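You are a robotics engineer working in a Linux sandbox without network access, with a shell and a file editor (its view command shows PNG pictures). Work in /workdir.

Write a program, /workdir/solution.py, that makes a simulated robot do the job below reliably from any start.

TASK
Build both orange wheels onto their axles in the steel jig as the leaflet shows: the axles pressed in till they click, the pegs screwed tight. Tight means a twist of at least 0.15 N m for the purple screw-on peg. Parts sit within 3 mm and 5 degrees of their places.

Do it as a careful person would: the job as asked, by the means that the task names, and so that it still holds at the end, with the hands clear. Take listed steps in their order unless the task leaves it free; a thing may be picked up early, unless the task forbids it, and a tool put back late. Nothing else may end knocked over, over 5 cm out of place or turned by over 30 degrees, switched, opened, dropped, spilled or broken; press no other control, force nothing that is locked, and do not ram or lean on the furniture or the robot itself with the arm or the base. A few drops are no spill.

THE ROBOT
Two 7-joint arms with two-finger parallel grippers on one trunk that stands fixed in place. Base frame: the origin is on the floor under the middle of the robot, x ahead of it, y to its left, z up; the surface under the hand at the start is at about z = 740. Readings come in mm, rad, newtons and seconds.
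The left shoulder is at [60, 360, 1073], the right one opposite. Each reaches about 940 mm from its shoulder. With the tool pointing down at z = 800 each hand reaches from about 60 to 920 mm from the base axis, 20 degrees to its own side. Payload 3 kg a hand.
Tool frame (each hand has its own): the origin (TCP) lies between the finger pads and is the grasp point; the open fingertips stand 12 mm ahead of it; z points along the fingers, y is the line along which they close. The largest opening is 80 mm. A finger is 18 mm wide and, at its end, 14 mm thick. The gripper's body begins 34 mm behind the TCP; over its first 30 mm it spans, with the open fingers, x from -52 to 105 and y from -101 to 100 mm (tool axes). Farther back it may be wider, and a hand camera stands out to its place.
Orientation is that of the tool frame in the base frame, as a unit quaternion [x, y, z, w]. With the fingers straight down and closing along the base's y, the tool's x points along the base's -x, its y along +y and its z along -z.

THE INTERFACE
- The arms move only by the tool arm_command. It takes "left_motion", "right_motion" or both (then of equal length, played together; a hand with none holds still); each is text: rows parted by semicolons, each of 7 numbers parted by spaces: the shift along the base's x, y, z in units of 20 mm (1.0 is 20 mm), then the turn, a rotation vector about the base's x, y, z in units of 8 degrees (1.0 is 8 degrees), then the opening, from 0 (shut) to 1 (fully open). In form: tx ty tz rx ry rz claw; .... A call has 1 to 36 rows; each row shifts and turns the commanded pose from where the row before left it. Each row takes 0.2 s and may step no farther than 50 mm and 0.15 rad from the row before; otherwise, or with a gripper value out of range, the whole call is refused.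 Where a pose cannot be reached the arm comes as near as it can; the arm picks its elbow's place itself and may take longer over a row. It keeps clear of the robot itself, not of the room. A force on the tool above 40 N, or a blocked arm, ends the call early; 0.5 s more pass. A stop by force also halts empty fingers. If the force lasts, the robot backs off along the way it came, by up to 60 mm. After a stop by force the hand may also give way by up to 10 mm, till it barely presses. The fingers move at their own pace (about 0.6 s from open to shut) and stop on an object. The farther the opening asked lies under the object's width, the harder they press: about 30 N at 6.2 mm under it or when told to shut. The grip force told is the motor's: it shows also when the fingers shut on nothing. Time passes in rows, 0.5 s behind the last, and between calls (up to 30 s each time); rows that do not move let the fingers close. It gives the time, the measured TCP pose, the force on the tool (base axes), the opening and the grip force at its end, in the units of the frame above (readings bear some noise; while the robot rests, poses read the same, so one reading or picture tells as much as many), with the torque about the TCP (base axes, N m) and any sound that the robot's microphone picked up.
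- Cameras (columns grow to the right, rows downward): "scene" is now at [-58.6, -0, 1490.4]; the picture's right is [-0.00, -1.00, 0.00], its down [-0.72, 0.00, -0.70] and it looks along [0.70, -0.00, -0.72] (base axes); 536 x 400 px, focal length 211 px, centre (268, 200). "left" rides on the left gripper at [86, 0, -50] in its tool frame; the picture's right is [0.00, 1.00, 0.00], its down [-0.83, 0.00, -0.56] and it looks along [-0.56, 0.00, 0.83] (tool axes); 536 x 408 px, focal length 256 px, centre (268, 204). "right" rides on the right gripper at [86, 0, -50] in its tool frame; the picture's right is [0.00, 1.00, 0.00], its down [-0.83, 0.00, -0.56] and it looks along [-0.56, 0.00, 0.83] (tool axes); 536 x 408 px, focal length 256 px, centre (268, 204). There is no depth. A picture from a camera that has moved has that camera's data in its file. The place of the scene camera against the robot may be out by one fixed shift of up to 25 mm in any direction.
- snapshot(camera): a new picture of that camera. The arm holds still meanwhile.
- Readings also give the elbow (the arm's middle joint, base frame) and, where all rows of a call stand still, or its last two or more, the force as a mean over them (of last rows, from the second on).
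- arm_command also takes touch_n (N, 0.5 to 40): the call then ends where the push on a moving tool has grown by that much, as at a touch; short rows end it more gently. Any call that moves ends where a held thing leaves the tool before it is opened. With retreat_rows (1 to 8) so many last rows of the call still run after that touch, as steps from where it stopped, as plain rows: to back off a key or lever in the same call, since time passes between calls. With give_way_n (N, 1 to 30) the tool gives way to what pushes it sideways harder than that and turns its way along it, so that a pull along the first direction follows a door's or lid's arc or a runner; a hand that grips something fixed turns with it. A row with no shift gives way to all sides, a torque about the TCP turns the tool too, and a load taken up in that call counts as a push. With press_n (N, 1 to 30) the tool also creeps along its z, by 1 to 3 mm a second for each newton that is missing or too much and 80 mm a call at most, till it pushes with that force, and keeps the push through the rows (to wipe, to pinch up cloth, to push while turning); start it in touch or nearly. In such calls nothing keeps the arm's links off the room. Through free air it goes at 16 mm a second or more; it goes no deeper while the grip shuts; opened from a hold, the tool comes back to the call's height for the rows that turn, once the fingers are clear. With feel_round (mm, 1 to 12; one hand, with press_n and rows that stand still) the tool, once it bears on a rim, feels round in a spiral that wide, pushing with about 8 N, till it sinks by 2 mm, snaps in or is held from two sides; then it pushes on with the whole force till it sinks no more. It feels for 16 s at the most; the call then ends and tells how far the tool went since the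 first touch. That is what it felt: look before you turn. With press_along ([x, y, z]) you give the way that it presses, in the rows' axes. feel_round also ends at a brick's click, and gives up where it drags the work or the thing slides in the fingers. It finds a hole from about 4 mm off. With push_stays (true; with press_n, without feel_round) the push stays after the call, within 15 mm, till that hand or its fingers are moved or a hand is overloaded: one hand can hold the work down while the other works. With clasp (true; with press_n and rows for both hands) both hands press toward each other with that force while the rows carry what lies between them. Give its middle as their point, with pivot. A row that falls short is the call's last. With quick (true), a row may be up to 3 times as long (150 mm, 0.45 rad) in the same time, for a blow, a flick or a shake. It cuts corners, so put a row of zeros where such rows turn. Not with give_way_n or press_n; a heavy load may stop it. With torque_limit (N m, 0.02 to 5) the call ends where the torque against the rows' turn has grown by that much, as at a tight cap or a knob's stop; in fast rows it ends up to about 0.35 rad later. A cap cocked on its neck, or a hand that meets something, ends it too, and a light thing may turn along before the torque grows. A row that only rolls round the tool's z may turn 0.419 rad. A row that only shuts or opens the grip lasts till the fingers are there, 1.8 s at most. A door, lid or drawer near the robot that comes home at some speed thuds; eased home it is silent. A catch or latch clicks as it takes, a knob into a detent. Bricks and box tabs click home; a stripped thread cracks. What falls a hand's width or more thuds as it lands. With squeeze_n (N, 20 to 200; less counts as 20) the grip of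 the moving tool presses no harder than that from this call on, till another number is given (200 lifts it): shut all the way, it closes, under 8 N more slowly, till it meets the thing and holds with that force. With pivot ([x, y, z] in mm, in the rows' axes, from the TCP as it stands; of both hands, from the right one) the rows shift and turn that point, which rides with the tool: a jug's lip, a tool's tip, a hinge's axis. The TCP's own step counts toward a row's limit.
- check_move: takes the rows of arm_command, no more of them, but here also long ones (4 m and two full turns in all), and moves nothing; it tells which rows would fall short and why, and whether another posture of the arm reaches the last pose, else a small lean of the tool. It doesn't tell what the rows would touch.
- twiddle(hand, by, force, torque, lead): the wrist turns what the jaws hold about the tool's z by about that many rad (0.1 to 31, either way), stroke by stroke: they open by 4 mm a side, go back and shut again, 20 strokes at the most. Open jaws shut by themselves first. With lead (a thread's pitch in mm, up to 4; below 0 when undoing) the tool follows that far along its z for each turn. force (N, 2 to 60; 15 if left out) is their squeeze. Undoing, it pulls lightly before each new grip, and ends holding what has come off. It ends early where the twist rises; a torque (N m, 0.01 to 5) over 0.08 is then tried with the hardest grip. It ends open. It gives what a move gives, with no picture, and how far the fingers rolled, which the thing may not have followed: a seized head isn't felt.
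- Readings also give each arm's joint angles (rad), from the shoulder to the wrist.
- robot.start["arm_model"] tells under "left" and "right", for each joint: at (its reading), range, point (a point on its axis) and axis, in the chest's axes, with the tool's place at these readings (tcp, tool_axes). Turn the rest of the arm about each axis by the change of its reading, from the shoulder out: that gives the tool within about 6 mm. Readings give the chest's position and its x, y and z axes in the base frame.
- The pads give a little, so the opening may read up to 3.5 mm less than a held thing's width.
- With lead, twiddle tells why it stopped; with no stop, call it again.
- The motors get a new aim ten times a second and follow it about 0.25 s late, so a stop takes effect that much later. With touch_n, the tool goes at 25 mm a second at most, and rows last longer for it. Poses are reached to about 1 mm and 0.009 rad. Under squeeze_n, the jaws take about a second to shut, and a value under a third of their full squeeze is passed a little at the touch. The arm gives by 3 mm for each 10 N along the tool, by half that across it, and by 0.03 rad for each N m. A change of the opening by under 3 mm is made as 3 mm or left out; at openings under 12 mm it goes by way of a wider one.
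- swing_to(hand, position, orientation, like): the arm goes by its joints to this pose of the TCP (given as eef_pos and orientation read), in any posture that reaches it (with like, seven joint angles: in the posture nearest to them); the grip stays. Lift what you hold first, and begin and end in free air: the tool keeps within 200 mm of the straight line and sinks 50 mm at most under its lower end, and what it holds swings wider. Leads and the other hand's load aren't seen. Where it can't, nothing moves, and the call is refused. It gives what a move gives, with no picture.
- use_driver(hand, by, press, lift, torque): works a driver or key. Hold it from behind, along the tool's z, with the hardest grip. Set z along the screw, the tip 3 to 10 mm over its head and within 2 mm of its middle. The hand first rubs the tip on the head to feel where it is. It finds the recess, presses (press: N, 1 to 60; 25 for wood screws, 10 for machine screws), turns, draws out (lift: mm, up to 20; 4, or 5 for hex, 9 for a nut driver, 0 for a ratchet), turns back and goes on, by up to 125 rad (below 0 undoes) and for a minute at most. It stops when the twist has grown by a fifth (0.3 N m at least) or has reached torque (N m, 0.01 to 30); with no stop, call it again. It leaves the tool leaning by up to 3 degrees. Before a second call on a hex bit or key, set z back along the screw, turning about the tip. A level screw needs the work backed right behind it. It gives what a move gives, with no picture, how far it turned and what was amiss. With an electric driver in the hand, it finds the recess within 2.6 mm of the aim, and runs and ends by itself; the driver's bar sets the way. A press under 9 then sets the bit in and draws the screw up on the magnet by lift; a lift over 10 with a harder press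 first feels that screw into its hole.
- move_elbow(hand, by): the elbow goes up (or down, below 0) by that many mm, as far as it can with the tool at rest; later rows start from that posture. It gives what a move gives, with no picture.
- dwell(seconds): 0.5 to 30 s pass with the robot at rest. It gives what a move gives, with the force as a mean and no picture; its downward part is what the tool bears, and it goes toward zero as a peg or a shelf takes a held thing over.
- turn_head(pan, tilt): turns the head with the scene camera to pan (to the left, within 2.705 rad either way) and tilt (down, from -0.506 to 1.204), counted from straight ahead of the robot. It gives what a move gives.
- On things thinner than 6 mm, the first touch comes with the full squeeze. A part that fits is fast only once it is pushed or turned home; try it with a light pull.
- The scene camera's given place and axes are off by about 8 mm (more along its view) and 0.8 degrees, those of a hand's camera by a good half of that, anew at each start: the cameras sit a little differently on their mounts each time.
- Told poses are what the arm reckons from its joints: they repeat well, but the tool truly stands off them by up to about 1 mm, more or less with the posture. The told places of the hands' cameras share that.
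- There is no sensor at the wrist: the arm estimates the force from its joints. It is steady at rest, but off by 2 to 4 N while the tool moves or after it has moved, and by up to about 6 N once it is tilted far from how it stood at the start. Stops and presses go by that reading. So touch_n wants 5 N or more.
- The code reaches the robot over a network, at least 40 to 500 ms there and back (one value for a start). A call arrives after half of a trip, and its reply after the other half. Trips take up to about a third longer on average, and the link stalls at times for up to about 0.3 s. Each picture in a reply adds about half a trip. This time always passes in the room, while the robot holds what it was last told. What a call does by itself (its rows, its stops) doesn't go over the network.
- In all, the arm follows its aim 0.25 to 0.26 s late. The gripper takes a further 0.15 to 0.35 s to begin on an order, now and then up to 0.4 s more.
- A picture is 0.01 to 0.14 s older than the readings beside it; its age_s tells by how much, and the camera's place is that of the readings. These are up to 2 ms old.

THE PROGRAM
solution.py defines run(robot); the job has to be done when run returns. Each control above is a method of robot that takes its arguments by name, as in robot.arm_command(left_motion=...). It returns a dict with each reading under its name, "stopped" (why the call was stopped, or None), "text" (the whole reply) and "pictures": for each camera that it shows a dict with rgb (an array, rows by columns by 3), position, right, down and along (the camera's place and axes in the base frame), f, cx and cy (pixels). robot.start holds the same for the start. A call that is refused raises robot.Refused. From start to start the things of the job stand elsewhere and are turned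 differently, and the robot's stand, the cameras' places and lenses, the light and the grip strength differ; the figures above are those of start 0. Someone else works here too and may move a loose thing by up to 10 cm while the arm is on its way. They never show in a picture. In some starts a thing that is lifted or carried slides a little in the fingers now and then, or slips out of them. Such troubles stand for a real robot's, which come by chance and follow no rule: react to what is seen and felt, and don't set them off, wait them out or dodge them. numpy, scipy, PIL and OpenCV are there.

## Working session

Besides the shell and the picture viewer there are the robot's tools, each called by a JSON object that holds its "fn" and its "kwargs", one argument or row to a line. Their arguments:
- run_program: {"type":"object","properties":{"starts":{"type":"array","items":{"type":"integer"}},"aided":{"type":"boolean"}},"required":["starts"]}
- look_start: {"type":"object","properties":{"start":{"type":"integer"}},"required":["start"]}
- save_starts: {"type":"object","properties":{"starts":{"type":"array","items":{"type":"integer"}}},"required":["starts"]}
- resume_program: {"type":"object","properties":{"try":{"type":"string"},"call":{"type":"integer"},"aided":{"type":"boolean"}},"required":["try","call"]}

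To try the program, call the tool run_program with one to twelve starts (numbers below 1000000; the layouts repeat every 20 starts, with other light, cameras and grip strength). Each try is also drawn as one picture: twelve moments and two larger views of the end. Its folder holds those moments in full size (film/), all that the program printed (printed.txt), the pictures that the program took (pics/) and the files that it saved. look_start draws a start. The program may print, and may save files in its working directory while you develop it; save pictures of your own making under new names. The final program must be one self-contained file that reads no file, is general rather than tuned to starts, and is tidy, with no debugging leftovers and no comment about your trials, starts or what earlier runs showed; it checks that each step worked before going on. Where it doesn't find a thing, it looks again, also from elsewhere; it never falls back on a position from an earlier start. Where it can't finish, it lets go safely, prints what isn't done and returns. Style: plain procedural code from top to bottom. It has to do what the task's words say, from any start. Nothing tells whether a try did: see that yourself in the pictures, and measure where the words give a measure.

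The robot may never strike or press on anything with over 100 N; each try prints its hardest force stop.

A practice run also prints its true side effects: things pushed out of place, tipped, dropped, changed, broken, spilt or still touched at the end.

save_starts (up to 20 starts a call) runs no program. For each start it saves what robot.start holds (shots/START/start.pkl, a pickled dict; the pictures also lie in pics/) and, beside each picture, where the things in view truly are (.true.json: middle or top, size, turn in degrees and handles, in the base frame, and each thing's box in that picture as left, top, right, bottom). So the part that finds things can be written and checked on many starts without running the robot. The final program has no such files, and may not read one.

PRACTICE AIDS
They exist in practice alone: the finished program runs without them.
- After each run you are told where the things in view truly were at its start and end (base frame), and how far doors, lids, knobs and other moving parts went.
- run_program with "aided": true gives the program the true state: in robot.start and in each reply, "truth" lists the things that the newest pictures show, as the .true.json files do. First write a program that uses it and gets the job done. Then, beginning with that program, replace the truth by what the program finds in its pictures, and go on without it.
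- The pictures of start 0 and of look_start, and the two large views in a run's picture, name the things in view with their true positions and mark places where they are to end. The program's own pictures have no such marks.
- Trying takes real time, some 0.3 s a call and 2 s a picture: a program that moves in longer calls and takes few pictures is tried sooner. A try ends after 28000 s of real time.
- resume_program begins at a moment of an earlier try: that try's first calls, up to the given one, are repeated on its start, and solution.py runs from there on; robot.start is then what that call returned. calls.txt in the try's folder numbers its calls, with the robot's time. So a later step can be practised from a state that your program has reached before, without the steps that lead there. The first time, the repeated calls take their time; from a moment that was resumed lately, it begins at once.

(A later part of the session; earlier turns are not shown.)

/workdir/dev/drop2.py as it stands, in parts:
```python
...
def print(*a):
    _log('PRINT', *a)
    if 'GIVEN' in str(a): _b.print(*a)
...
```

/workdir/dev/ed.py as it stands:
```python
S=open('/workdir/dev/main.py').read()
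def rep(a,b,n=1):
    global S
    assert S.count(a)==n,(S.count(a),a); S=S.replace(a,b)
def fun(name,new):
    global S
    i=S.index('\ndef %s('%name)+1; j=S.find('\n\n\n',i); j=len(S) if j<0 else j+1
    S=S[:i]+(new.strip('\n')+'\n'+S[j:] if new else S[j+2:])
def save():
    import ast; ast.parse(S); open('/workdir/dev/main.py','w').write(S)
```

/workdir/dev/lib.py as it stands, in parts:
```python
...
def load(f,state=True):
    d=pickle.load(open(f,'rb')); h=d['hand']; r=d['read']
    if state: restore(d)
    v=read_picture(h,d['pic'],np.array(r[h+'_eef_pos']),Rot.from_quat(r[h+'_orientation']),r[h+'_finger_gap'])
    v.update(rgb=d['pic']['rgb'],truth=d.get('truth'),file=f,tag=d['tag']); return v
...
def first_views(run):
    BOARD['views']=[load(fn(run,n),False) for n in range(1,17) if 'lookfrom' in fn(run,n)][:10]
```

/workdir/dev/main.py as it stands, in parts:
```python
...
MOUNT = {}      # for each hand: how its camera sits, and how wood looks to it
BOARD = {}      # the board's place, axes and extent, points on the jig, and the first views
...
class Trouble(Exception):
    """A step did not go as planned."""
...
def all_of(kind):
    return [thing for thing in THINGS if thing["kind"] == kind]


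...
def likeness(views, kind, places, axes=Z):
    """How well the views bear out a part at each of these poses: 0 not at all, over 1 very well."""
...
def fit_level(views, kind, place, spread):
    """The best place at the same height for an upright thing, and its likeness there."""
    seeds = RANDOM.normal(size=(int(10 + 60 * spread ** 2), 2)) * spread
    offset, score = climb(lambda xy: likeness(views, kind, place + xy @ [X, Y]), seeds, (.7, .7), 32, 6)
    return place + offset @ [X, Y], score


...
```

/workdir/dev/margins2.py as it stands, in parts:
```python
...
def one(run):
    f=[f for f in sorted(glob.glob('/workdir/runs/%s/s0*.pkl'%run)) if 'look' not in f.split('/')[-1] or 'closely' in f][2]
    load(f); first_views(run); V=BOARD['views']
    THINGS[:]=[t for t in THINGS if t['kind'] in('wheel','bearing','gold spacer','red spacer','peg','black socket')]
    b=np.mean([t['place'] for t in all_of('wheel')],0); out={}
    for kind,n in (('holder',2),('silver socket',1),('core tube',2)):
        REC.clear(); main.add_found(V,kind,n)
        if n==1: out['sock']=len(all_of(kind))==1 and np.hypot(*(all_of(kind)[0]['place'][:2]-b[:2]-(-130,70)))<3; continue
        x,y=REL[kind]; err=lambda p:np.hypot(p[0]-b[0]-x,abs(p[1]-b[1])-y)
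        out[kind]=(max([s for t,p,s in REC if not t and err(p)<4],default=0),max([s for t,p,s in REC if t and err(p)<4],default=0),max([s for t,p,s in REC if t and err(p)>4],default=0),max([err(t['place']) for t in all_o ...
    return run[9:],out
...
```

```bash
cd /workdir/dev; sed -n 960,1500p main.py; ls ../runs/016_start100 | head -40
```

```text
        held = turn.inv().apply(part["axis"])
        slants = np.arctan2([held[0], -held[0]], [-held[2], held[2]])[:1 + is_two_sided(kind)] / DEG
        topples = abs(slants - slants.clip(*TILTS)) > steadiness(kind) - .5
        later = onward[grip[1]] if is_upright(part) else (abs(slants) / 2 + 17 * (slants < 0) + 100 * topples).min()
        tried = sum(max(0, 40 - (turn * other.inv()).magnitude() / DEG) for other in part["hindered"])
        now = max(awkwardness(hand, place, turn, gap, points) for gap in grip_gaps(part))
        return now + later + tried + abs(grip[2]) * (4 if is_two_sided(kind) else .5)

    yaws, offsets = outward(hand, part["place"]) + np.arange(0, 360, 15) * DEG, [0]
    if is_lying(part):
        yaws = np.arctan2(part["axis"][1], part["axis"][0]) + np.array([0, np.pi])
    if "axle" in kind:
        offsets += [6, 12] + [-18, 20] * is_lying(part)
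    elif part["loose"] and kind not in ("wheel", "peg"):
        offsets += [-5, 5]
    grip = min(itertools.product(yaws, leans, offsets), key=cost)
    return grip, cost(grip)


def choose_hand(part, stack):
    """The hand on the part's side; near the middle, the one that gets the better grip."""
    hands = {hand_for(part["place"] + aside * part["loose"] * BOARD["axes"][1]) for aside in (-130, 130)}
    return hands.pop() if len(hands) == 1 else min(SIDE, key=lambda hand: plan_grip(hand, part, stack)[1])


def locate(views, part):
    """Corrects a part's pose from near views. Tells whether it is about where it was thought to be."""
    kind, axis = part["kind"], Z
    if part["loose"]:
        spread = RANDOM.normal(size=(2, 1200, 3)) * np.linspace(0, 1, 1200)[:, None]
        place, axis, score = fit_pose(views, kind, part["place"] + 5 * spread[0], part["axis"] + .15 * spread[1])
    elif part["place"][2] > part["home"][2] + 1:        # an axle on the rim of its holder
        return True
    else:
        kind = "holder" if "axle" in kind else kind
        place, score = fit_level(views, kind, at_height(part["place"], BOARD["place"][2] + WAITING[kind]), 2.5)
        place = at_height(place, part["place"][2])
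    turned = np.cross(axis, part["axis"]) if is_two_sided(kind) else axis - part["axis"]
    near = np.linalg.norm(place - part["place"]) + 20 * np.linalg.norm(turned) < 8
    if score < KINDS[kind]["sure"]:
        (place, axis, score), near = find_loose(views, part), False
        part.update(loose=True, lost=is_plain(kind) or score < 1.15 * KINDS[kind]["sure"])
    if part["lost"]:
        part["missed"] += [place for place in part["unseen"] if apart(place, part["place"]) < 8]
        part["unseen"].append(part["place"])
        raise Trouble("it does not show where it was")
    part.update(place=place, axis=axis)
    return near


def come_down(hand, part, place, turn, gap):
    """Lowers the hand toward a part. By a loose one, where anything may stand, it feels its way."""
    guard = dict(touch_n=10) if part["loose"] else {}
    if move(hand, [(place, turn, gap)], 25, 2, **guard):
        raise Trouble("something is in the way of the hand")


def hover(hand, part, place, turn, gap):
    """Brings the hand to a pose over a part, or as much higher as the things round it ask for."""
    points = round_about(part)
    while room(place, turn, gap, points) < 4:
        place = place + Z * 5
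    travel(hand, place + Z * 40 * part["loose"], turn, gap)
    if part["loose"]:
        come_down(hand, part, place, turn, gap)


def look_closely(hand, part, place, turn):
    """Views of a part from over the pose that is to grip it; a loose one is seen from two sides."""
    twist = unfold(hand, place, turn)[6] - outward(hand, place) + SIDE[hand] * 45 * DEG
    aslant = turn * Rot.from_rotvec(Z * np.sign(twist) * 60 * DEG)
    views = []
    for up, posture, gap in [(90, aslant, 70)] * part["loose"] + [(55, turn, 47)]:
        hover(hand, part, place + Z * up, posture, gap)
        views.append(look(hand))
    return views


def draw_aside(hand, part):
    """Draws a part that cannot be gripped where it lies to open ground, under the shut fingertips."""
    top, foot = (part["place"] + up * Z * under(part["kind"], -up * part["axis"][2]) for up in (1, -1))
    points = round_about(part)
    points = np.vstack([np.zeros(3), points[points[:, 2] > foot[2] + 4]])
    options = []
    for way in heading(np.arange(0, 360, 30) * DEG + RANDOM.uniform()) * 35:
        free = sum(min(50, apart(points, foot + share * way).min()) for share in (.2, .5, 1))
        edge = abs(ground(foot + 1.3 * way, -1) - foot[2])
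        for yaw, lean in itertools.product(range(0, 360, 15), (0, 15, -15, -30, -42)):
            turn = pointing(yaw * DEG, lean * DEG)
            place = top - turn.apply([np.sign(lean) * 6, 0, FINGERTIP])
            path = (place, place + .4 * way, place + way + foot - top)      # the fingers sink if it stays behind
            cost = max(awkwardness(hand, at, turn, 0, points) for at in path)
            options.append((cost + abs(lean) / 2 + 4 * edge - 2 * free, way, place, turn))
    _, way, place, turn = min(options, key=lambda option: option[0])
    part.update(lost=True, hindered=[])
    hover(hand, part, place + Z * 15, turn, 0)
    move(hand, [(place - Z * 5, turn, 0)], 3, touch_n=5)
    shift(hand, way, step=3, press_n=5, press_along=[0, 0, -1])
    shift(hand, Z * 20, step=5)


def reach_over(hand, part, stack):
    """Brings the open fingers just over a part. Gives the grip to take it with."""
    kind, located, trusted = part["kind"], False, False
    for _ in range(6):
        grip, _ = plan_grip(hand, part, stack)
        if (part["loose"] and len(part["hindered"]) > 1) or (located and not has_room(part, grip)):
            draw_aside(hand, part)
            raise Trouble("it lay where the fingers had no room")
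        part["hindered"].append(grip_pose(part, *grip)[1])      # it counts as such until it has worked
        located = locate(look_closely(hand, part, *grip_pose(part, *grip)), part)
        if located and has_room(part, grip):
            place, turn = grip_pose(part, *grip)
            over = part["place"][2] + under(kind, -part["axis"][2]) + FINGERTIP
            come_down(hand, part, at_height(place, max(over, place[2]) + 8), turn, opening(kind))
            if trusted or not part["loose"] or is_still_there(look(hand), part):
                return grip
            trusted = True
        part["hindered"].pop()
    part.update(lost=True, missed=part["missed"] + [part["place"]] * is_plain(kind))
    raise Trouble("it does not keep still")


def pick_up(hand, part, stack):
    """Grips a part, checks the grip by its width, and notes how the part sits. Tells if it can be built in so."""
    kind = part["kind"]
    width, gap = KINDS[kind]["grip"][0], opening(kind)
    park(OTHER[hand])
    yaw, lean, offset = reach_over(hand, part, stack)
    place, turn = grip_pose(part, yaw, lean, offset)
    if move(hand, [(place + Z * up, turn, gap) for up in (4, 2.5, 1.2, 0)], 5, touch_n=6):
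        if reading(hand, "eef_pos")[2] > place[2] + (2 if kind == "wheel" else 3.5):
            part["lost"] = len(part["hindered"]) > 1 and not part["loose"]
            raise Trouble("something is in the way of the fingers")
        shift(hand, Z * 1.5)
    set_jaws(hand, 0)
    if not -4.5 < reading(hand, "finger_gap") - width < 3:
        part["lost"] = True
        part["missed"] += [part["place"]] * int(reading(hand, "finger_gap") < 3)
        set_jaws(hand, gap)
        raise Trouble("the fingers did not close on it")
    tcp, turn = pose_of(hand)
    ARMS[hand]["load"] = dict(part=part, place=turn.inv().apply(part["place"] - tcp) * (1, 0, 1),
                              axis=unit(turn.inv().apply(part["axis"]) * (1, 0, 1)))
    part.update(unseen=[], missed=[], hindered=[])
    return is_upright(part) and not (is_two_sided(kind) and (offset or lean < -35 * DEG))


def is_still_there(view, part):
    """Whether a part shows at its place about as well as anywhere round it."""
    near = np.array(list(itertools.product(np.linspace(-1.2, 1.2, 5), repeat=2)))
    offsets = np.vstack([near, RANDOM.normal(size=(400, 2)) * 4])
    scores = likeness([view], part["kind"], part["place"] + offsets @ [X, Y], part["axis"])
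    return scores[:len(near)].max() > max(.8 * KINDS[part["kind"]]["sure"], scores.max() - .1)


def check_load(view, knocked):
    """Sees whether the held part has slid between the pads and, if it is large or was knocked, tipped."""
    load = ARMS[view["hand"]]["load"]
    kind, turn = load["part"]["kind"], view["turn"]
    view = dict(view, free=np.pad(np.ones_like(view["free"][3:-3, 3:-3]), 3))
    down = unit(turn.inv().apply(-Z) * (1, 0, 1))
    ways = np.ones(3) if knocked or kind in ("wheel", "peg") else X

    def moved(changes):
        return (load["place"] + changes[:, :2] @ [down, np.cross(Y, down)],
                Rot.from_rotvec(changes[:, 2:] * Y).apply(load["axis"]))

    def score(changes):
        places, axes = moved(changes * ways)
        doubt = np.log1p((changes / (1.5, .3, .03)) ** 2) @ (.015, .05, .025) * KINDS[kind]["sure"]
        return likeness([view], kind, view["tcp"] + turn.apply(places), turn.apply(axes)) - doubt

    seeds = RANDOM.normal(size=(2500, 3)) * (6 + KINDS[kind]["grip"][1] / 2, 1, .1) * np.linspace(0, 1.5, 2500)[:, None]
    seeds[:, 0] = abs(seeds[:, 0])
    change, _ = climb(score, seeds * ways, (.7, .4, .03))
    change *= ways * (abs(change) > (.9, 1.2, 2 * DEG if kind == "wheel" else 4 * DEG))
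    (load["place"],), (load["axis"],) = moved(change[None])


def let_go(hand, gap):
    """Opens the fingers; the part is taken to stay where it is."""
    load, (tcp, turn) = ARMS[hand]["load"], pose_of(hand)
    load["part"].update(place=tcp + turn.apply(load["place"]), axis=turn.apply(load["axis"]), loose=True)
    ARMS[hand]["load"] = None
    set_jaws(hand, gap)


def set_down(hand):
    """Sets the held part on the table: upright if the hand can turn that far, or else lying."""
    load = ARMS[hand]["load"]
    part, kind = load["part"], load["part"]["kind"]
    points, gap = obstacles(part), min(80, opening(kind) + (0 if kind == "wheel" else 12))
    steady, options = steadiness(kind), []
    for floor, sign in itertools.product(bare_places(hand), (1, -1)[:1 + is_two_sided(kind)]):
        slant = np.arctan2(sign * load["axis"][0], -sign * load["axis"][2])
        tilts = np.r_[np.linspace(0, slant, 25), slant - np.sign(slant) * np.pi / 2].clip(-1.3, 1.3)
        for yaw, tilt in itertools.product((-120, -90, -60, 60, 90, 120), tilts):
            turn = pointing(outward(hand, floor) + yaw * DEG, -tilt)
            place = floor + Z * under(kind, np.cos(slant - tilt)) - turn.apply(load["place"])
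            place[2] = max(place[2], floor[2] + 3 - turn.apply(corners(0)[:8])[:, 2].min())
            askew = abs(slant - tilt) / DEG
            cost = 20 * askew / steady if askew < steady else 40 + abs(askew - 90) + abs(abs(yaw) - 90)
            options.append((cost + awkwardness(hand, place, turn, gap, points), place, turn, askew < steady))
    if not options:
        raise Trouble("there is no room to set it down")
    _, place, turn, upright = min(options, key=lambda option: option[0])
    travel(hand, place + Z * 25, turn, rest=1)
    shift(hand, -Z * 26, step=2, touch_n=5)
    let_go(hand, gap)
    shift(hand, -turn.apply(Z) * 45, step=15)
    part["axis"] = Z if upright else unit(part["axis"] * (1, 1, 0))
    part["place"] = at_height(part["place"], BOARD["place"][2] - BOARD_THICK + under(kind, part["axis"][2]))


def lower_here(hand):
    """Lowers the held part onto what is under it, and lets go."""
    drop = ARMS[hand]["place"][2] - BOARD["place"][2]
    shift(hand, -Z * drop, step=3, touch_n=6)
    let_go(hand, opening(ARMS[hand]["load"]["part"]["kind"]))
    shift(hand, Z * 80, step=15)


# ---------------------------------------------------------------------------------------------
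# Building
# ---------------------------------------------------------------------------------------------
def plan_stack(colour, spacer):
    """What goes onto the axle of that colour, in the leaflet's order, with the height of each part's foot."""
    socket, axle = all_of(f"{colour} socket")[0], f"{colour} axle"
    mouth = socket["place"] + Z * KINDS[socket["kind"]]["size"][1]
    steps, level = [(axle, mouth[2] - SOCKET_DEPTH)], mouth[2] - SOCKET_DEPTH + HEAD_THICK
    for kind in (spacer, "bearing", "core tube", "bearing", spacer, "peg"):
        steps.append((kind, level))
        level += 2 * KINDS[kind]["size"][1]
    steps.insert(4, ("wheel", steps[2][1]))
    socket["stack"] = dict(name=axle, place=mouth, steps=steps, mark=socket, hand=hand_for(mouth), done=0,
                           tip=steps[0][1] + 2 * KINDS[axle]["size"][1])
    return socket["stack"]


def sight_stack(view, stack):
    """Corrects where an axle stands, by the uppermost thing round it that shows well."""
    kind, height = stack["mark"]["kind"], stack["mark"]["place"][2]
    place, score = fit_level([view], kind, at_height(stack["place"], height), 1.5)
    if score > KINDS[kind]["sure"] and apart(place, stack["place"]) < 4:
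        stack["place"] = at_height(.3 * stack["place"] + .7 * place, stack["place"][2])


def holding_at(hand, stack, foot, yaw=0):
    """The pose that holds the load upright on the line of an axle, its foot at that height."""
    load, turn = ARMS[hand]["load"], ARMS[hand]["turn"]
    turn = Rot.from_rotvec(Z * yaw) * swing(turn.apply(load["axis"]), Z) * turn
    return at_height(stack["place"], foot + KINDS[load["part"]["kind"]]["size"][1]) - turn.apply(load["place"]), turn


def foot_of_load(hand):
    load, (tcp, turn) = ARMS[hand]["load"], pose_of(hand)
    return tcp + turn.apply(load["place"] - load["axis"] * KINDS[load["part"]["kind"]]["size"][1])


def put_on(hand, stack, seat):
    """Slips the held part over the axle, or presses a held axle into its socket, and lets go."""
    part = ARMS[hand]["load"]["part"]
    kind, clicks = part["kind"], NOW["clicks"]
    mouth = stack["place"][2] if "axle" in kind else stack["tip"]
    points = obstacles(part, stack)
    yaw = min(np.arange(-180, 180, 15) * DEG, key=lambda yaw: abs(yaw) / DEG / 10 + awkwardness(
        hand, *holding_at(hand, stack, depths(hand, stack, seat)[0], yaw), opening(kind), points))
    for attempt in range(4):
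        above = 12 if is_two_sided(kind) else 25
        travel(hand, *holding_at(hand, stack, mouth + above, 0 if attempt else yaw))
        view = look(hand)
        if kind != "silver axle":       # it mirrors what is round it, and is placed by touch alone
            check_load(view, attempt > 0)
        if kind not in ("wheel", "peg"):
            sight_stack(view, stack)
        near = mouth + (20 if "axle" in kind else 4)
        move(hand, [(*holding_at(hand, stack, near), 0)], 20)
        aside = np.clip(stack["place"] - foot_of_load(hand), -2, 2) * (.6, .6, 0)
        goal, enough = depths(hand, stack, seat)
        place, turn = holding_at(hand, stack, near)
        move(hand, [(place + aside - Z * down, turn, 0) for down in (2, near - goal)], 4, touch_n=9)
        for _ in range(2):
            if foot_of_load(hand)[2] > enough and NOW["clicks"] <= clicks:
                press(hand, 10, feel_round=3 + attempt)
        if "axle" in kind:
            for force in (17, 22, 27):
                if NOW["clicks"] <= clicks:
                    press(hand, force)
        if NOW["clicks"] > clicks if "axle" in kind else foot_of_load(hand)[2] < enough:
            let_go(hand, opening(kind))
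            return
        shift(hand, Z * (mouth + above - foot_of_load(hand)[2]), step=10)
    raise Trouble("it does not go on")


def depths(hand, stack, seat):
    """How low the held part's foot is to be brought, and how low it must come to be safely on."""
    kind = ARMS[hand]["load"]["part"]["kind"]
    if "axle" in kind or kind == "wheel":
        return seat - 1, seat + 3
    if kind == "peg":
        return stack["tip"] - THREAD_LEAD_IN - 2, stack["tip"] - THREAD_LEAD_IN + 1.2
    top = max(foot + 2 * KINDS[below]["size"][1] for below, foot in stack["steps"][1:stack["done"]] + [(kind, 0)])
    tcp_over_foot = holding_at(hand, stack, 0)[0][2]
    goal = max(max(seat, top) + max(0, 16 - tcp_over_foot), stack["tip"] - PALM - tcp_over_foot)
    return goal, max(goal + 2, stack["tip"] - 2 * KINDS[kind]["size"][1] - 6)


def height_on_axle(hand, stack, kind, seat):
    """Looks from above at how far over its seat a part is on an axle. Gives None if it is not there."""
    arm, half = ARMS[hand], KINDS[kind]["size"][1]
    place = at_height(arm["place"], stack["tip"] + (80 if kind == "peg" else 40))
    move(hand, [(place - Z * 10, arm["turn"], arm["gap"]), (place, arm["turn"], max(arm["gap"], 45))], 30, 3)
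    view = look(hand)

    def score(poses):
        doubt = np.log1p((poses[:, [0, 1, 3, 4]] / (.6, .6, .03, .03)) ** 2).sum(1) * .04
        places = at_height(stack["place"], seat + half) + poses[:, :3]
        return likeness([view], kind, places, unit(Z + poses[:, 3:] @ [X, Y])) - doubt

    seeds = RANDOM.normal(size=(1500, 5)) * (.6, .6, 0, .1, .1) * RANDOM.uniform(0, 1.5, (1500, 1))
    seeds[:, 2] = RANDOM.uniform(-2, stack["tip"] - seat + 1, len(seeds))
    pose, best = climb(score, seeds, (.4, .4, .7, .02, .02))
    return pose[2] if best > .7 * KINDS[kind]["sure"] else None


def push_down(hand, stack, kind, seat):
    """Pushes a ring that hangs on an axle down with the fingertips, one on either side of the axle."""
    top = max(seat + 2 * KINDS[kind]["size"][1] + FINGERTIP - 1, stack["tip"] - PALM)
    travel(hand, at_height(stack["place"], stack["tip"] + 32), ARMS[hand]["turn"], 22 if kind == "wheel" else 10)
    shift(hand, Z * (top - ARMS[hand]["place"][2]), step=4, touch_n=12)


def is_seated(hand, part, stack, seat, felt):
    """Checks that a part has come down onto its seat; felt tells that it was let go safely on the axle."""
    kind = part["kind"]
    if "axle" in kind:
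        return felt
    for limit in (2.5, 3.5, 6):
        over = height_on_axle(hand, stack, kind, seat)
        if over is None:
            return felt
        if kind == "peg" or over < limit:
            return True
        push_down(hand, stack, kind, seat)
    part.update(place=at_height(stack["place"], seat + over + KINDS[kind]["size"][1]), axis=Z, loose=True, lost=False)
    return False


def build_in(stack, kind, seat):
    """Gets one part onto its axle, looking for it and standing it up again as often as need be."""
    left = BOARD["axes"][1] * SIDE[stack["hand"]]
    part = max((thing for thing in all_of(kind) if not thing["stack"]), key=lambda thing: thing["place"] @ left)
    hand = stack["hand"]
    for _ in range(20):
        if NOW["knocks"] > 4:
            raise Trouble("the arms keep running into something")
        if part["lost"]:
            seek(part)
        try:
            if ARMS[hand]["load"]:
                set_down(hand)
                continue
            hand = choose_hand(part, stack)
            if not pick_up(hand, part, stack):
                continue
            put_on(hand, stack, seat)
            felt = True
        except Trouble as trouble:
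            print(f"The {kind} for the {stack['name']}: {trouble}.")
            if not part["lost"] or apart(part["place"], stack["place"]) > 25:
                continue
            felt = False
        if is_seated(hand, part, stack, seat, felt):
            part.update(place=at_height(stack["place"], seat + KINDS[kind]["size"][1]), axis=Z, stack=stack, lost=False)
            if kind != "core tube" and "axle" not in kind:
                stack["mark"] = part
            return part
    raise Trouble(f"the {kind} does not get onto the {stack['name']}")


def screw_tight(stack, peg, seat):
    """Turns the peg down its thread till the twist has risen and the peg is seen to sit on the spacer."""
    hand, half = stack["hand"], KINDS["peg"]["size"][1]
    over = stack["tip"] - THREAD_LEAD_IN - seat
    park(OTHER[hand])
    for limit in (2.2, 2.6, 3, 3):
        peg["place"] = at_height(stack["place"], seat + over + half)
        travel(hand, peg["place"] + Z * (half + 40), pointing(outward(hand, peg["place"])), opening("peg"))
        sight_stack(look(hand), stack)
        turn = ARMS[hand]["turn"]
        top = at_height(stack["place"], seat + over + 2 * half)
        move(hand, [(top + Z * 20, turn, opening("peg"))], 20)
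        move(hand, [(top - Z * 10, turn, opening("peg"))], 5, touch_n=6)
        for _ in range(3):
            stopped = note(NOW["robot"].twiddle(hand=hand, by=20, force=20, torque=TWIST, lead=THREAD_PITCH))
            if stopped:
                break
        forget_aim(hand)
        set_jaws(hand, opening("peg"))
        over = height_on_axle(hand, stack, "peg", seat)
        if over is None:
            break
        if "rose to the torque" in stopped and over < limit:
            peg["place"] = at_height(stack["place"], seat + half)
            return
    raise Trouble(f"the peg on the {stack['name']} does not get tight")


def keep_home(stacks):
    """If an axle has been heard to pop out, presses on one after the other till it has clicked in again."""
    built = [stack for stack in stacks if stack["done"]]
    for stack in built:
        if NOW["clicks"] < len(built):
            hand, pegged = stack["hand"], stack["mark"]["kind"] == "peg"
            height = stack["mark"]["place"][2] + KINDS["peg"]["size"][1] if pegged else stack["tip"]
            top = at_height(stack["place"], height)
            park(OTHER[hand])
            travel(hand, top + Z * (FINGERTIP + 20), pointing(outward(hand, top)), 10 * pegged)
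            shift(hand, -Z * 22, step=4, touch_n=8)
            press(hand, 25)
    if NOW["clicks"] < len(built):
        raise Trouble("an axle has come out of its socket")


def clear_hands():
    """Sets down what is still held, and takes both hands away from the work."""
    for hand in SIDE:
        for get_rid in (set_down, lower_here):
            with contextlib.suppress(Trouble, NOW["robot"].Refused):
                if ARMS[hand]["load"]:
                    get_rid(hand)
        with contextlib.suppress(Trouble, NOW["robot"].Refused):
            if BOARD:
                park(hand)


def run(robot):
    for known in (NOW, ARMS, MOUNT, BOARD, THINGS):
        known.clear()
    NOW.update(robot=robot, readings=robot.start, clicks=0, knocks=0)
    for hand in SIDE:
        ARMS[hand] = dict(gap=min(80., float(reading(hand, "finger_gap"))), load=None, parked=False, short=0)
        forget_aim(hand)
    stacks = []
    try:
        find_board()
        take_stock()
        stacks = [plan_stack("silver", "gold spacer"), plan_stack("black", "red spacer")]
        for step, stack in itertools.product(range(len(stacks[0]["steps"])), stacks):
            kind, seat = stack["steps"][step]
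            part = build_in(stack, kind, seat)
            if kind == "peg":
                screw_tight(stack, part, seat)
            stack["done"] += 1
            keep_home(stacks)
        print("Both wheels are built, the axles have clicked in and the pegs are tight.")
    except (Trouble, robot.Refused) as trouble:
        print(f"Stopped: {trouble}.")
        for stack in stacks:
            missing = [kind for kind, _ in stack["steps"][stack["done"]:]]
            print(f"Not done on the {stack['name']}: {', '.join(missing) or 'nothing'}.")
        if not stacks:
            print("Neither wheel is built.")
    clear_hands()
calls.txt
film
film.png
joints.pkl
log.txt
model.pkl
pics
printed.txt
s001_findboard.pkl
s002_findboard.pkl
s003_lookfrom.pkl
s004_lookfrom.pkl
s005_lookfrom.pkl
s006_lookfrom.pkl
s007_lookfrom.pkl
s008_lookfrom.pkl
s009_lookfrom.pkl
s010_lookfrom.pkl
s011_lookfrom.pkl
s012_lookfrom.pkl
s013_lookclosely.pkl
s014_puton.pkl
s015_lookclosely.pkl
s016_puton.pkl
s017_lookclosely.pkl
s018_puton.pkl
s019_heightonaxle.pkl
s020_lookclosely.pkl
s021_puton.pkl
s022_heightonaxle.pkl
s023_lookclosely.pkl
s024_puton.pkl
s025_heightonaxle.pkl
s026_lookclosely.pkl
s027_puton.pkl
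s028_heightonaxle.pkl
s029_lookclosely.pkl
s030_puton.pkl
s031_heightonaxle.pkl
s032_lookclosely.pkl
```

```bash
cd /workdir/dev; export OMP_NUM_THREADS=1 OPENBLAS_NUM_THREADS=1
python - <<'E'
s=open('margins2.py').read()
a=s.index("    f=[f for f in sorted"); b=s.index("\n",a)
s=s[:a]+"    f=sorted(glob.glob('/workdir/runs/%s/s0*_lookclosely.pkl'%run))[0]"+s[b:]
open('margins2.py','w').write(s)
E
time timeout 575 python margins2.py
```

```text
49 socket wrong/missing []
holder best candidate ['155:1.13', '195:1.17', '135:1.18', '197:1.19', '106:1.19']
holder true twin ['155:0.91', '195:0.96', '135:0.96', '186:1.03', '126:1.04']
holder false twin ['182:0.03', '206:0.02', '189:0.01', '132:0.01', '188:0.01']
holder error ['194:0.95', '195:0.88', '126:0.81', '133:0.80', '183:0.72']
core tube best candidate ['155:0.94', '139:0.98', '198:1.00', '181:1.00', '153:1.01']
core tube true twin ['155:0.95', '139:0.98', '198:1.00', '181:1.00', '153:1.01']
core tube false twin ['105:0.36', '195:0.31', '190:0.29', '194:0.09', '153:0.08']
core tube error ['104:1.18', '194:1.17', '111:1.11', '106:1.11', '100:0.99']
real	6m12.710s
user	11m58.789s
sys	0m1.033s
```

```bash
cd /workdir/dev; export OMP_NUM_THREADS=1 OPENBLAS_NUM_THREADS=1
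(python stock.py 028_start208 > /tmp/a.txt 2>&1; python stock.py 024_start200 > /tmp/c.txt 2>&1) & python stock.py 024_start195 > /tmp/b.txt 2>&1; wait; cat /tmp/a.txt /tmp/b.txt /tmp/c.txt; awk 'length>120' main.py
```

```text
12 [796.2  85.7 752.1] {'left': {'tcp': array([-1.7, 40.8, 91.6]), 'turn': array([-0., -0.,  0.]), 'wood': array([4.9, 4.6, 4.3], dtype=float32)}, 'right': {'tcp': array([-2.4, 41.6, 96.8]), 'turn': array([-0., -0., -0.]), 'wood': array([4.9, 4.8, 4.4], dtype=float32)}}
wheel [795.6 366.5 774.1] 1.22; wheel [ 795.8 -195.3  774.1] 1.19; bearing [ 621.2 -180.1  763.6] 1.15; bearing [620.3 351.5 763.6] 0.98; bearing [ 621.2 -110.2  763.6] 0.94; bearing [620.3 281.  763.6] 0.93; gold spacer [695.2 281.5 764.6] 1.21; gold spacer [ 695.8 -110.1  764.6] 1.12; red spacer [695.5 351.5 767.6] 1.21; red spacer [ 695.9 -180.1  767.6] 1.10; peg [674.7 434.  775.6] 1.10; peg [ 824.4 -292.2  774.2] 1.20; black socket [666.   15.2 773.1] 1.10; holder [800.9 -75.2 760.1] 0.96; holder [801.  245.9 760.1] 1.18; silver socket [665.1 155.3 773.1] 0.65; core tube [620.1 421.8 765.1] 0.96; core tube [ 621.  -250.3  765.1] 1.07; silver axle [800.9 -75.2 782.6] 0.30; black axle [801.  245.9 788.6] 0.66; 
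true (array([665.1, 155.3, 773.1]), np.float64(0.6451066262611423)) (array([665.1, 155.3, 773.1]), np.float64(0.6449211318415293))
12 [699.5  81.8 752.2] {'left': {'tcp': array([ 0.6, 43.5, 88. ]), 'turn': array([-0.,  0.,  0.]), 'wood': array([5.1, 4.8, 4.5], dtype=float32)}, 'right': {'tcp': array([ 6. , 42.2, 92.8]), 'turn': array([ 0., -0., -0.]), 'wood': array([4.9, 4.7, 4.3], dtype=float32)}}
wheel [ 693.7 -194.3  774.2] 1.24; wheel [698.  367.7 774.2] 1.23; bearing [522.1 352.  763.7] 1.14; bearing [522.5 281.3 763.7] 1.13; bearing [ 520.  -179.4  763.7] 1.07; bearing [ 519.7 -109.8  763.7] 0.93; gold spacer [ 594.5 -109.5  764.7] 1.18; gold spacer [597.5 282.1 764.7] 1.18; red spacer [ 594.5 -179.4  767.7] 1.26; red spacer [597.6 352.3 767.7] 1.20; peg [660.  204.1 776.5] 0.97; peg [422.4  -8.4 757.9] 0.97; black socket [565.4  15.3 773.2] 0.89; holder [703.2 247.1 760.2] 0.85; holder [699.2 -74.7 760.2] 0.64; silver socket [564.2 154.2 773.2] 0.60; core tube [521.8 422.6 765.2] 1.02; core tube [ 519.8 -249.1  765.2] 1.14; silver axle [699.2 -74.7 782.7] 0.17; black axle [703.2 247.1 788.7] 0.54; 
true (array([661.1, 154.5, 773.2]), np.float64(-0.026673499698898376)) (array([671. , 158.2, 773.2]), np.float64(-0.030291890041437033))
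12 [697.7  36.8 752.5] {'left': {'tcp': array([-2.8, 47.9, 87.5]), 'turn': array([ 0.,  0., -0.]), 'wood': array([5. , 4.8, 4.4], dtype=float32)}, 'right': {'tcp': array([ 3.7, 42. , 85.5]), 'turn': array([-0., -0.,  0.]), 'wood': array([4.9, 4.8, 4.5], dtype=float32)}}
wheel [698.8 315.3 774.5] 1.29; wheel [ 693.6 -242.6  774.5] 1.24; bearing [522.7 299.9 764. ] 1.19; bearing [ 520.1 -227.6  764. ] 1.13; bearing [522.8 229.1 764. ] 1.00; bearing [ 519.8 -158.2  764. ] 0.91; gold spacer [598.1 229.9 765. ] 1.23; gold spacer [ 594.7 -157.9  765. ] 1.15; red spacer [598.3 300.  768. ] 1.26; red spacer [ 594.6 -227.7  768. ] 1.23; peg [684.6 410.1 777.5] 1.31; peg [ 577.9 -312.4  775.4] 1.17; black socket [565.2 -33.  773.5] 0.81; holder [703.5 194.8 760.5] 1.08; holder [ 699.2 -123.2  760.5] 0.57; silver socket [567.4 104.3 773.5] 0.73; core tube [ 519.9 -297.5  765.5] 1.14; core tube [522.6 370.8 765.5] 1.21; silver axle [ 699.2 -123.2  783. ] 0.20; black axle [703.5 194.8 789. ] 0.55; 
true (array([661.4, 155.5, 773.5]), np.float64(0.06711162142578553)) (array([661.4, 155.6, 773.5]), np.float64(0.0671947514276339))
```

```bash
cd /workdir/dev; for s in 195 200; do grep -h "take_stock\|calibrate" ../runs/024_start$s/log.txt | cut -c1-900; done; python - <<'E'
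from lib import *
for run in ('024_start195','024_start200'):
    f=sorted(glob.glob('/workdir/runs/%s/s0*_lookclosely.pkl'%run))[0]
    load(f); first_views(run); V=BOARD['views']; print(MOUNT, len(V))
    for h in all_of('holder'): print(h['place'], likeness(V,'holder',h['place']), fit_level(V,'holder',h['place'],1.5))
E
```

```text
  # calibrate ((v3 v4 v5 v6 v7) 752.00) -> 750.82  1.4s
  # calibrate ((v3 v4 v5 v6 v7) 750.82) -> 751.47  1.3s
  # calibrate ((v8 v9 v10 v11 v12) 752.00) -> 751.50  1.2s
  # calibrate ((v8 v9 v10 v11 v12) 751.50) -> 751.54  1.3s
  # take_stock () -> None [697.2  82.1 751.5] [('wheel', [695.9, -194.1, 773.5]), ('wheel', [696.5, 367.1, 773.5]), ('bearing', [521.6, 351.5, 763.0]), ('bearing', [521.8, 281.2, 763.0]), ('bearing', [521.2, -179.0, 763.0]), ('bearing', [521.1, -109.1, 763.0]), ('gold spa', [596.1, -109.1, 764.0]), ('gold spa', [596.6, 281.7, 764.0]), ('red spac', [596.2, -179.1, 767.0]), ('red spac', [596.7, 351.7, 767.0]), ('peg', [659.3, 203.6, 775.1]), ('peg', [423.9, -7.8, 757.2]), ('black so', [566.9, 16.1, 772.5]), ('holder', [702.0, 246.8, 759.5]), ('holder', [701.8, -74.0, 759.5]), ('silver s', [566.2, 156.2, 772.5]), ('core tub', [521.2, -249.2, 764.5]), ('core tub', [521.1, 421.7, 764.5]), ('wide pin', [695.9, -194.1, 758.5]), ('wide pin', [696.5, 367.1, 758.5]), ('wide pin', [521.6, 351.5, 758.5]), ('wide pin', [521.8, 281.2, 758.5]), ('wide pin', [521.2, -179.0, 758.5]), ('wide pin', [521.1,
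  # calibrate ((v3 v4 v5 v6 v7) 752.00) -> 751.69  1.3s
  # calibrate ((v3 v4 v5 v6 v7) 751.69) -> 751.71  1.2s
  # calibrate ((v8 v9 v10 v11 v12) 752.00) -> 751.18  1.3s
  # calibrate ((v8 v9 v10 v11 v12) 751.18) -> 751.20  1.2s
  # take_stock () -> None [697.2  36.4 751.5] [('wheel', [696.6, 316.0, 773.5]), ('wheel', [695.5, -243.8, 773.5]), ('bearing', [521.5, 300.7, 763.0]), ('bearing', [520.8, -228.9, 763.0]), ('bearing', [521.6, 230.3, 763.0]), ('bearing', [520.9, -158.9, 763.0]), ('gold spa', [596.6, 230.6, 764.0]), ('gold spa', [595.8, -158.8, 764.0]), ('red spac', [596.7, 300.8, 767.0]), ('red spac', [595.7, -228.8, 767.0]), ('peg', [683.6, 411.0, 775.4]), ('peg', [579.1, -313.9, 774.8]), ('black so', [566.3, -34.1, 772.5]), ('holder', [701.5, 195.8, 759.5]), ('holder', [701.1, -124.1, 759.5]), ('silver s', [566.0, 105.7, 772.5]), ('core tub', [521.3, 371.2, 764.5]), ('core tub', [520.8, -299.2, 764.5]), ('wide pin', [696.6, 316.0, 758.5]), ('wide pin', [695.5, -243.8, 758.5]), ('wide pin', [521.5, 300.7, 758.5]), ('wide pin', [520.8, -228.9, 758.5]), ('wide pin', [521.6, 230.3, 758.5]), ('wide pin', [52
{'left': {'tcp': array([ 0.6, 43.5, 88. ]), 'turn': array([-0.,  0.,  0.]), 'wood': array([5.1, 4.8, 4.5], dtype=float32)}, 'right': {'tcp': array([ 6. , 42.2, 92.9]), 'turn': array([ 0., -0., -0.]), 'wood': array([4.9, 4.7, 4.3], dtype=float32)}} 10
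[702.  246.8 759.5] [1.] (array([702. , 246.8, 759.5]), np.float64(0.9583232624645944))
[701.8 -74.  759.5] [0.9] (array([701.8, -73.9, 759.5]), np.float64(0.8885297226094124))
{'left': {'tcp': array([-2.8, 48.1, 87.7]), 'turn': array([ 0.,  0., -0.]), 'wood': array([5. , 4.8, 4.4], dtype=float32)}, 'right': {'tcp': array([ 3.8, 42.1, 85.7]), 'turn': array([ 0., -0.,  0.]), 'wood': array([4.9, 4.8, 4.5], dtype=float32)}} 10
[701.5 195.8 759.5] [1.3] (array([701.5, 195.8, 759.5]), np.float64(1.292941261285151))
[ 701.1 -124.1  759.5] [1.] (array([ 701.1, -124.1,  759.5]), np.float64(1.0337104831958606))
```

```bash
cd /workdir/dev; python - <<'E'
from ed import *
rep('''print(f"The {kind} for the {stack['name']}: {trouble}.")''','''print(f"The {kind} for the {stack['hand']} wheel: {trouble}.")''')
rep('''raise Trouble(f"the {kind} does not get onto the {stack['name']}")''','''raise Trouble(f"the {kind} does not get to its place")''')
save()
E
sed -i 's/print(f"The {kind} for the {stack\[.hand.\]} wheel: {trouble}.")/print(f"The {kind} for the {stack['"'"'hand'"'"']} socket: {trouble}.")/' main.py
grep -n "for the {stack\|get to its place" main.py; awk 'length>120' main.py; python -c "import main"; cp main.py main_029.py; cp main.py ../solution.py
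```

```text
1330:            print(f"The {kind} for the {stack['hand']} socket: {trouble}.")
1339:    raise Trouble(f"the {kind} does not get to its place")
```

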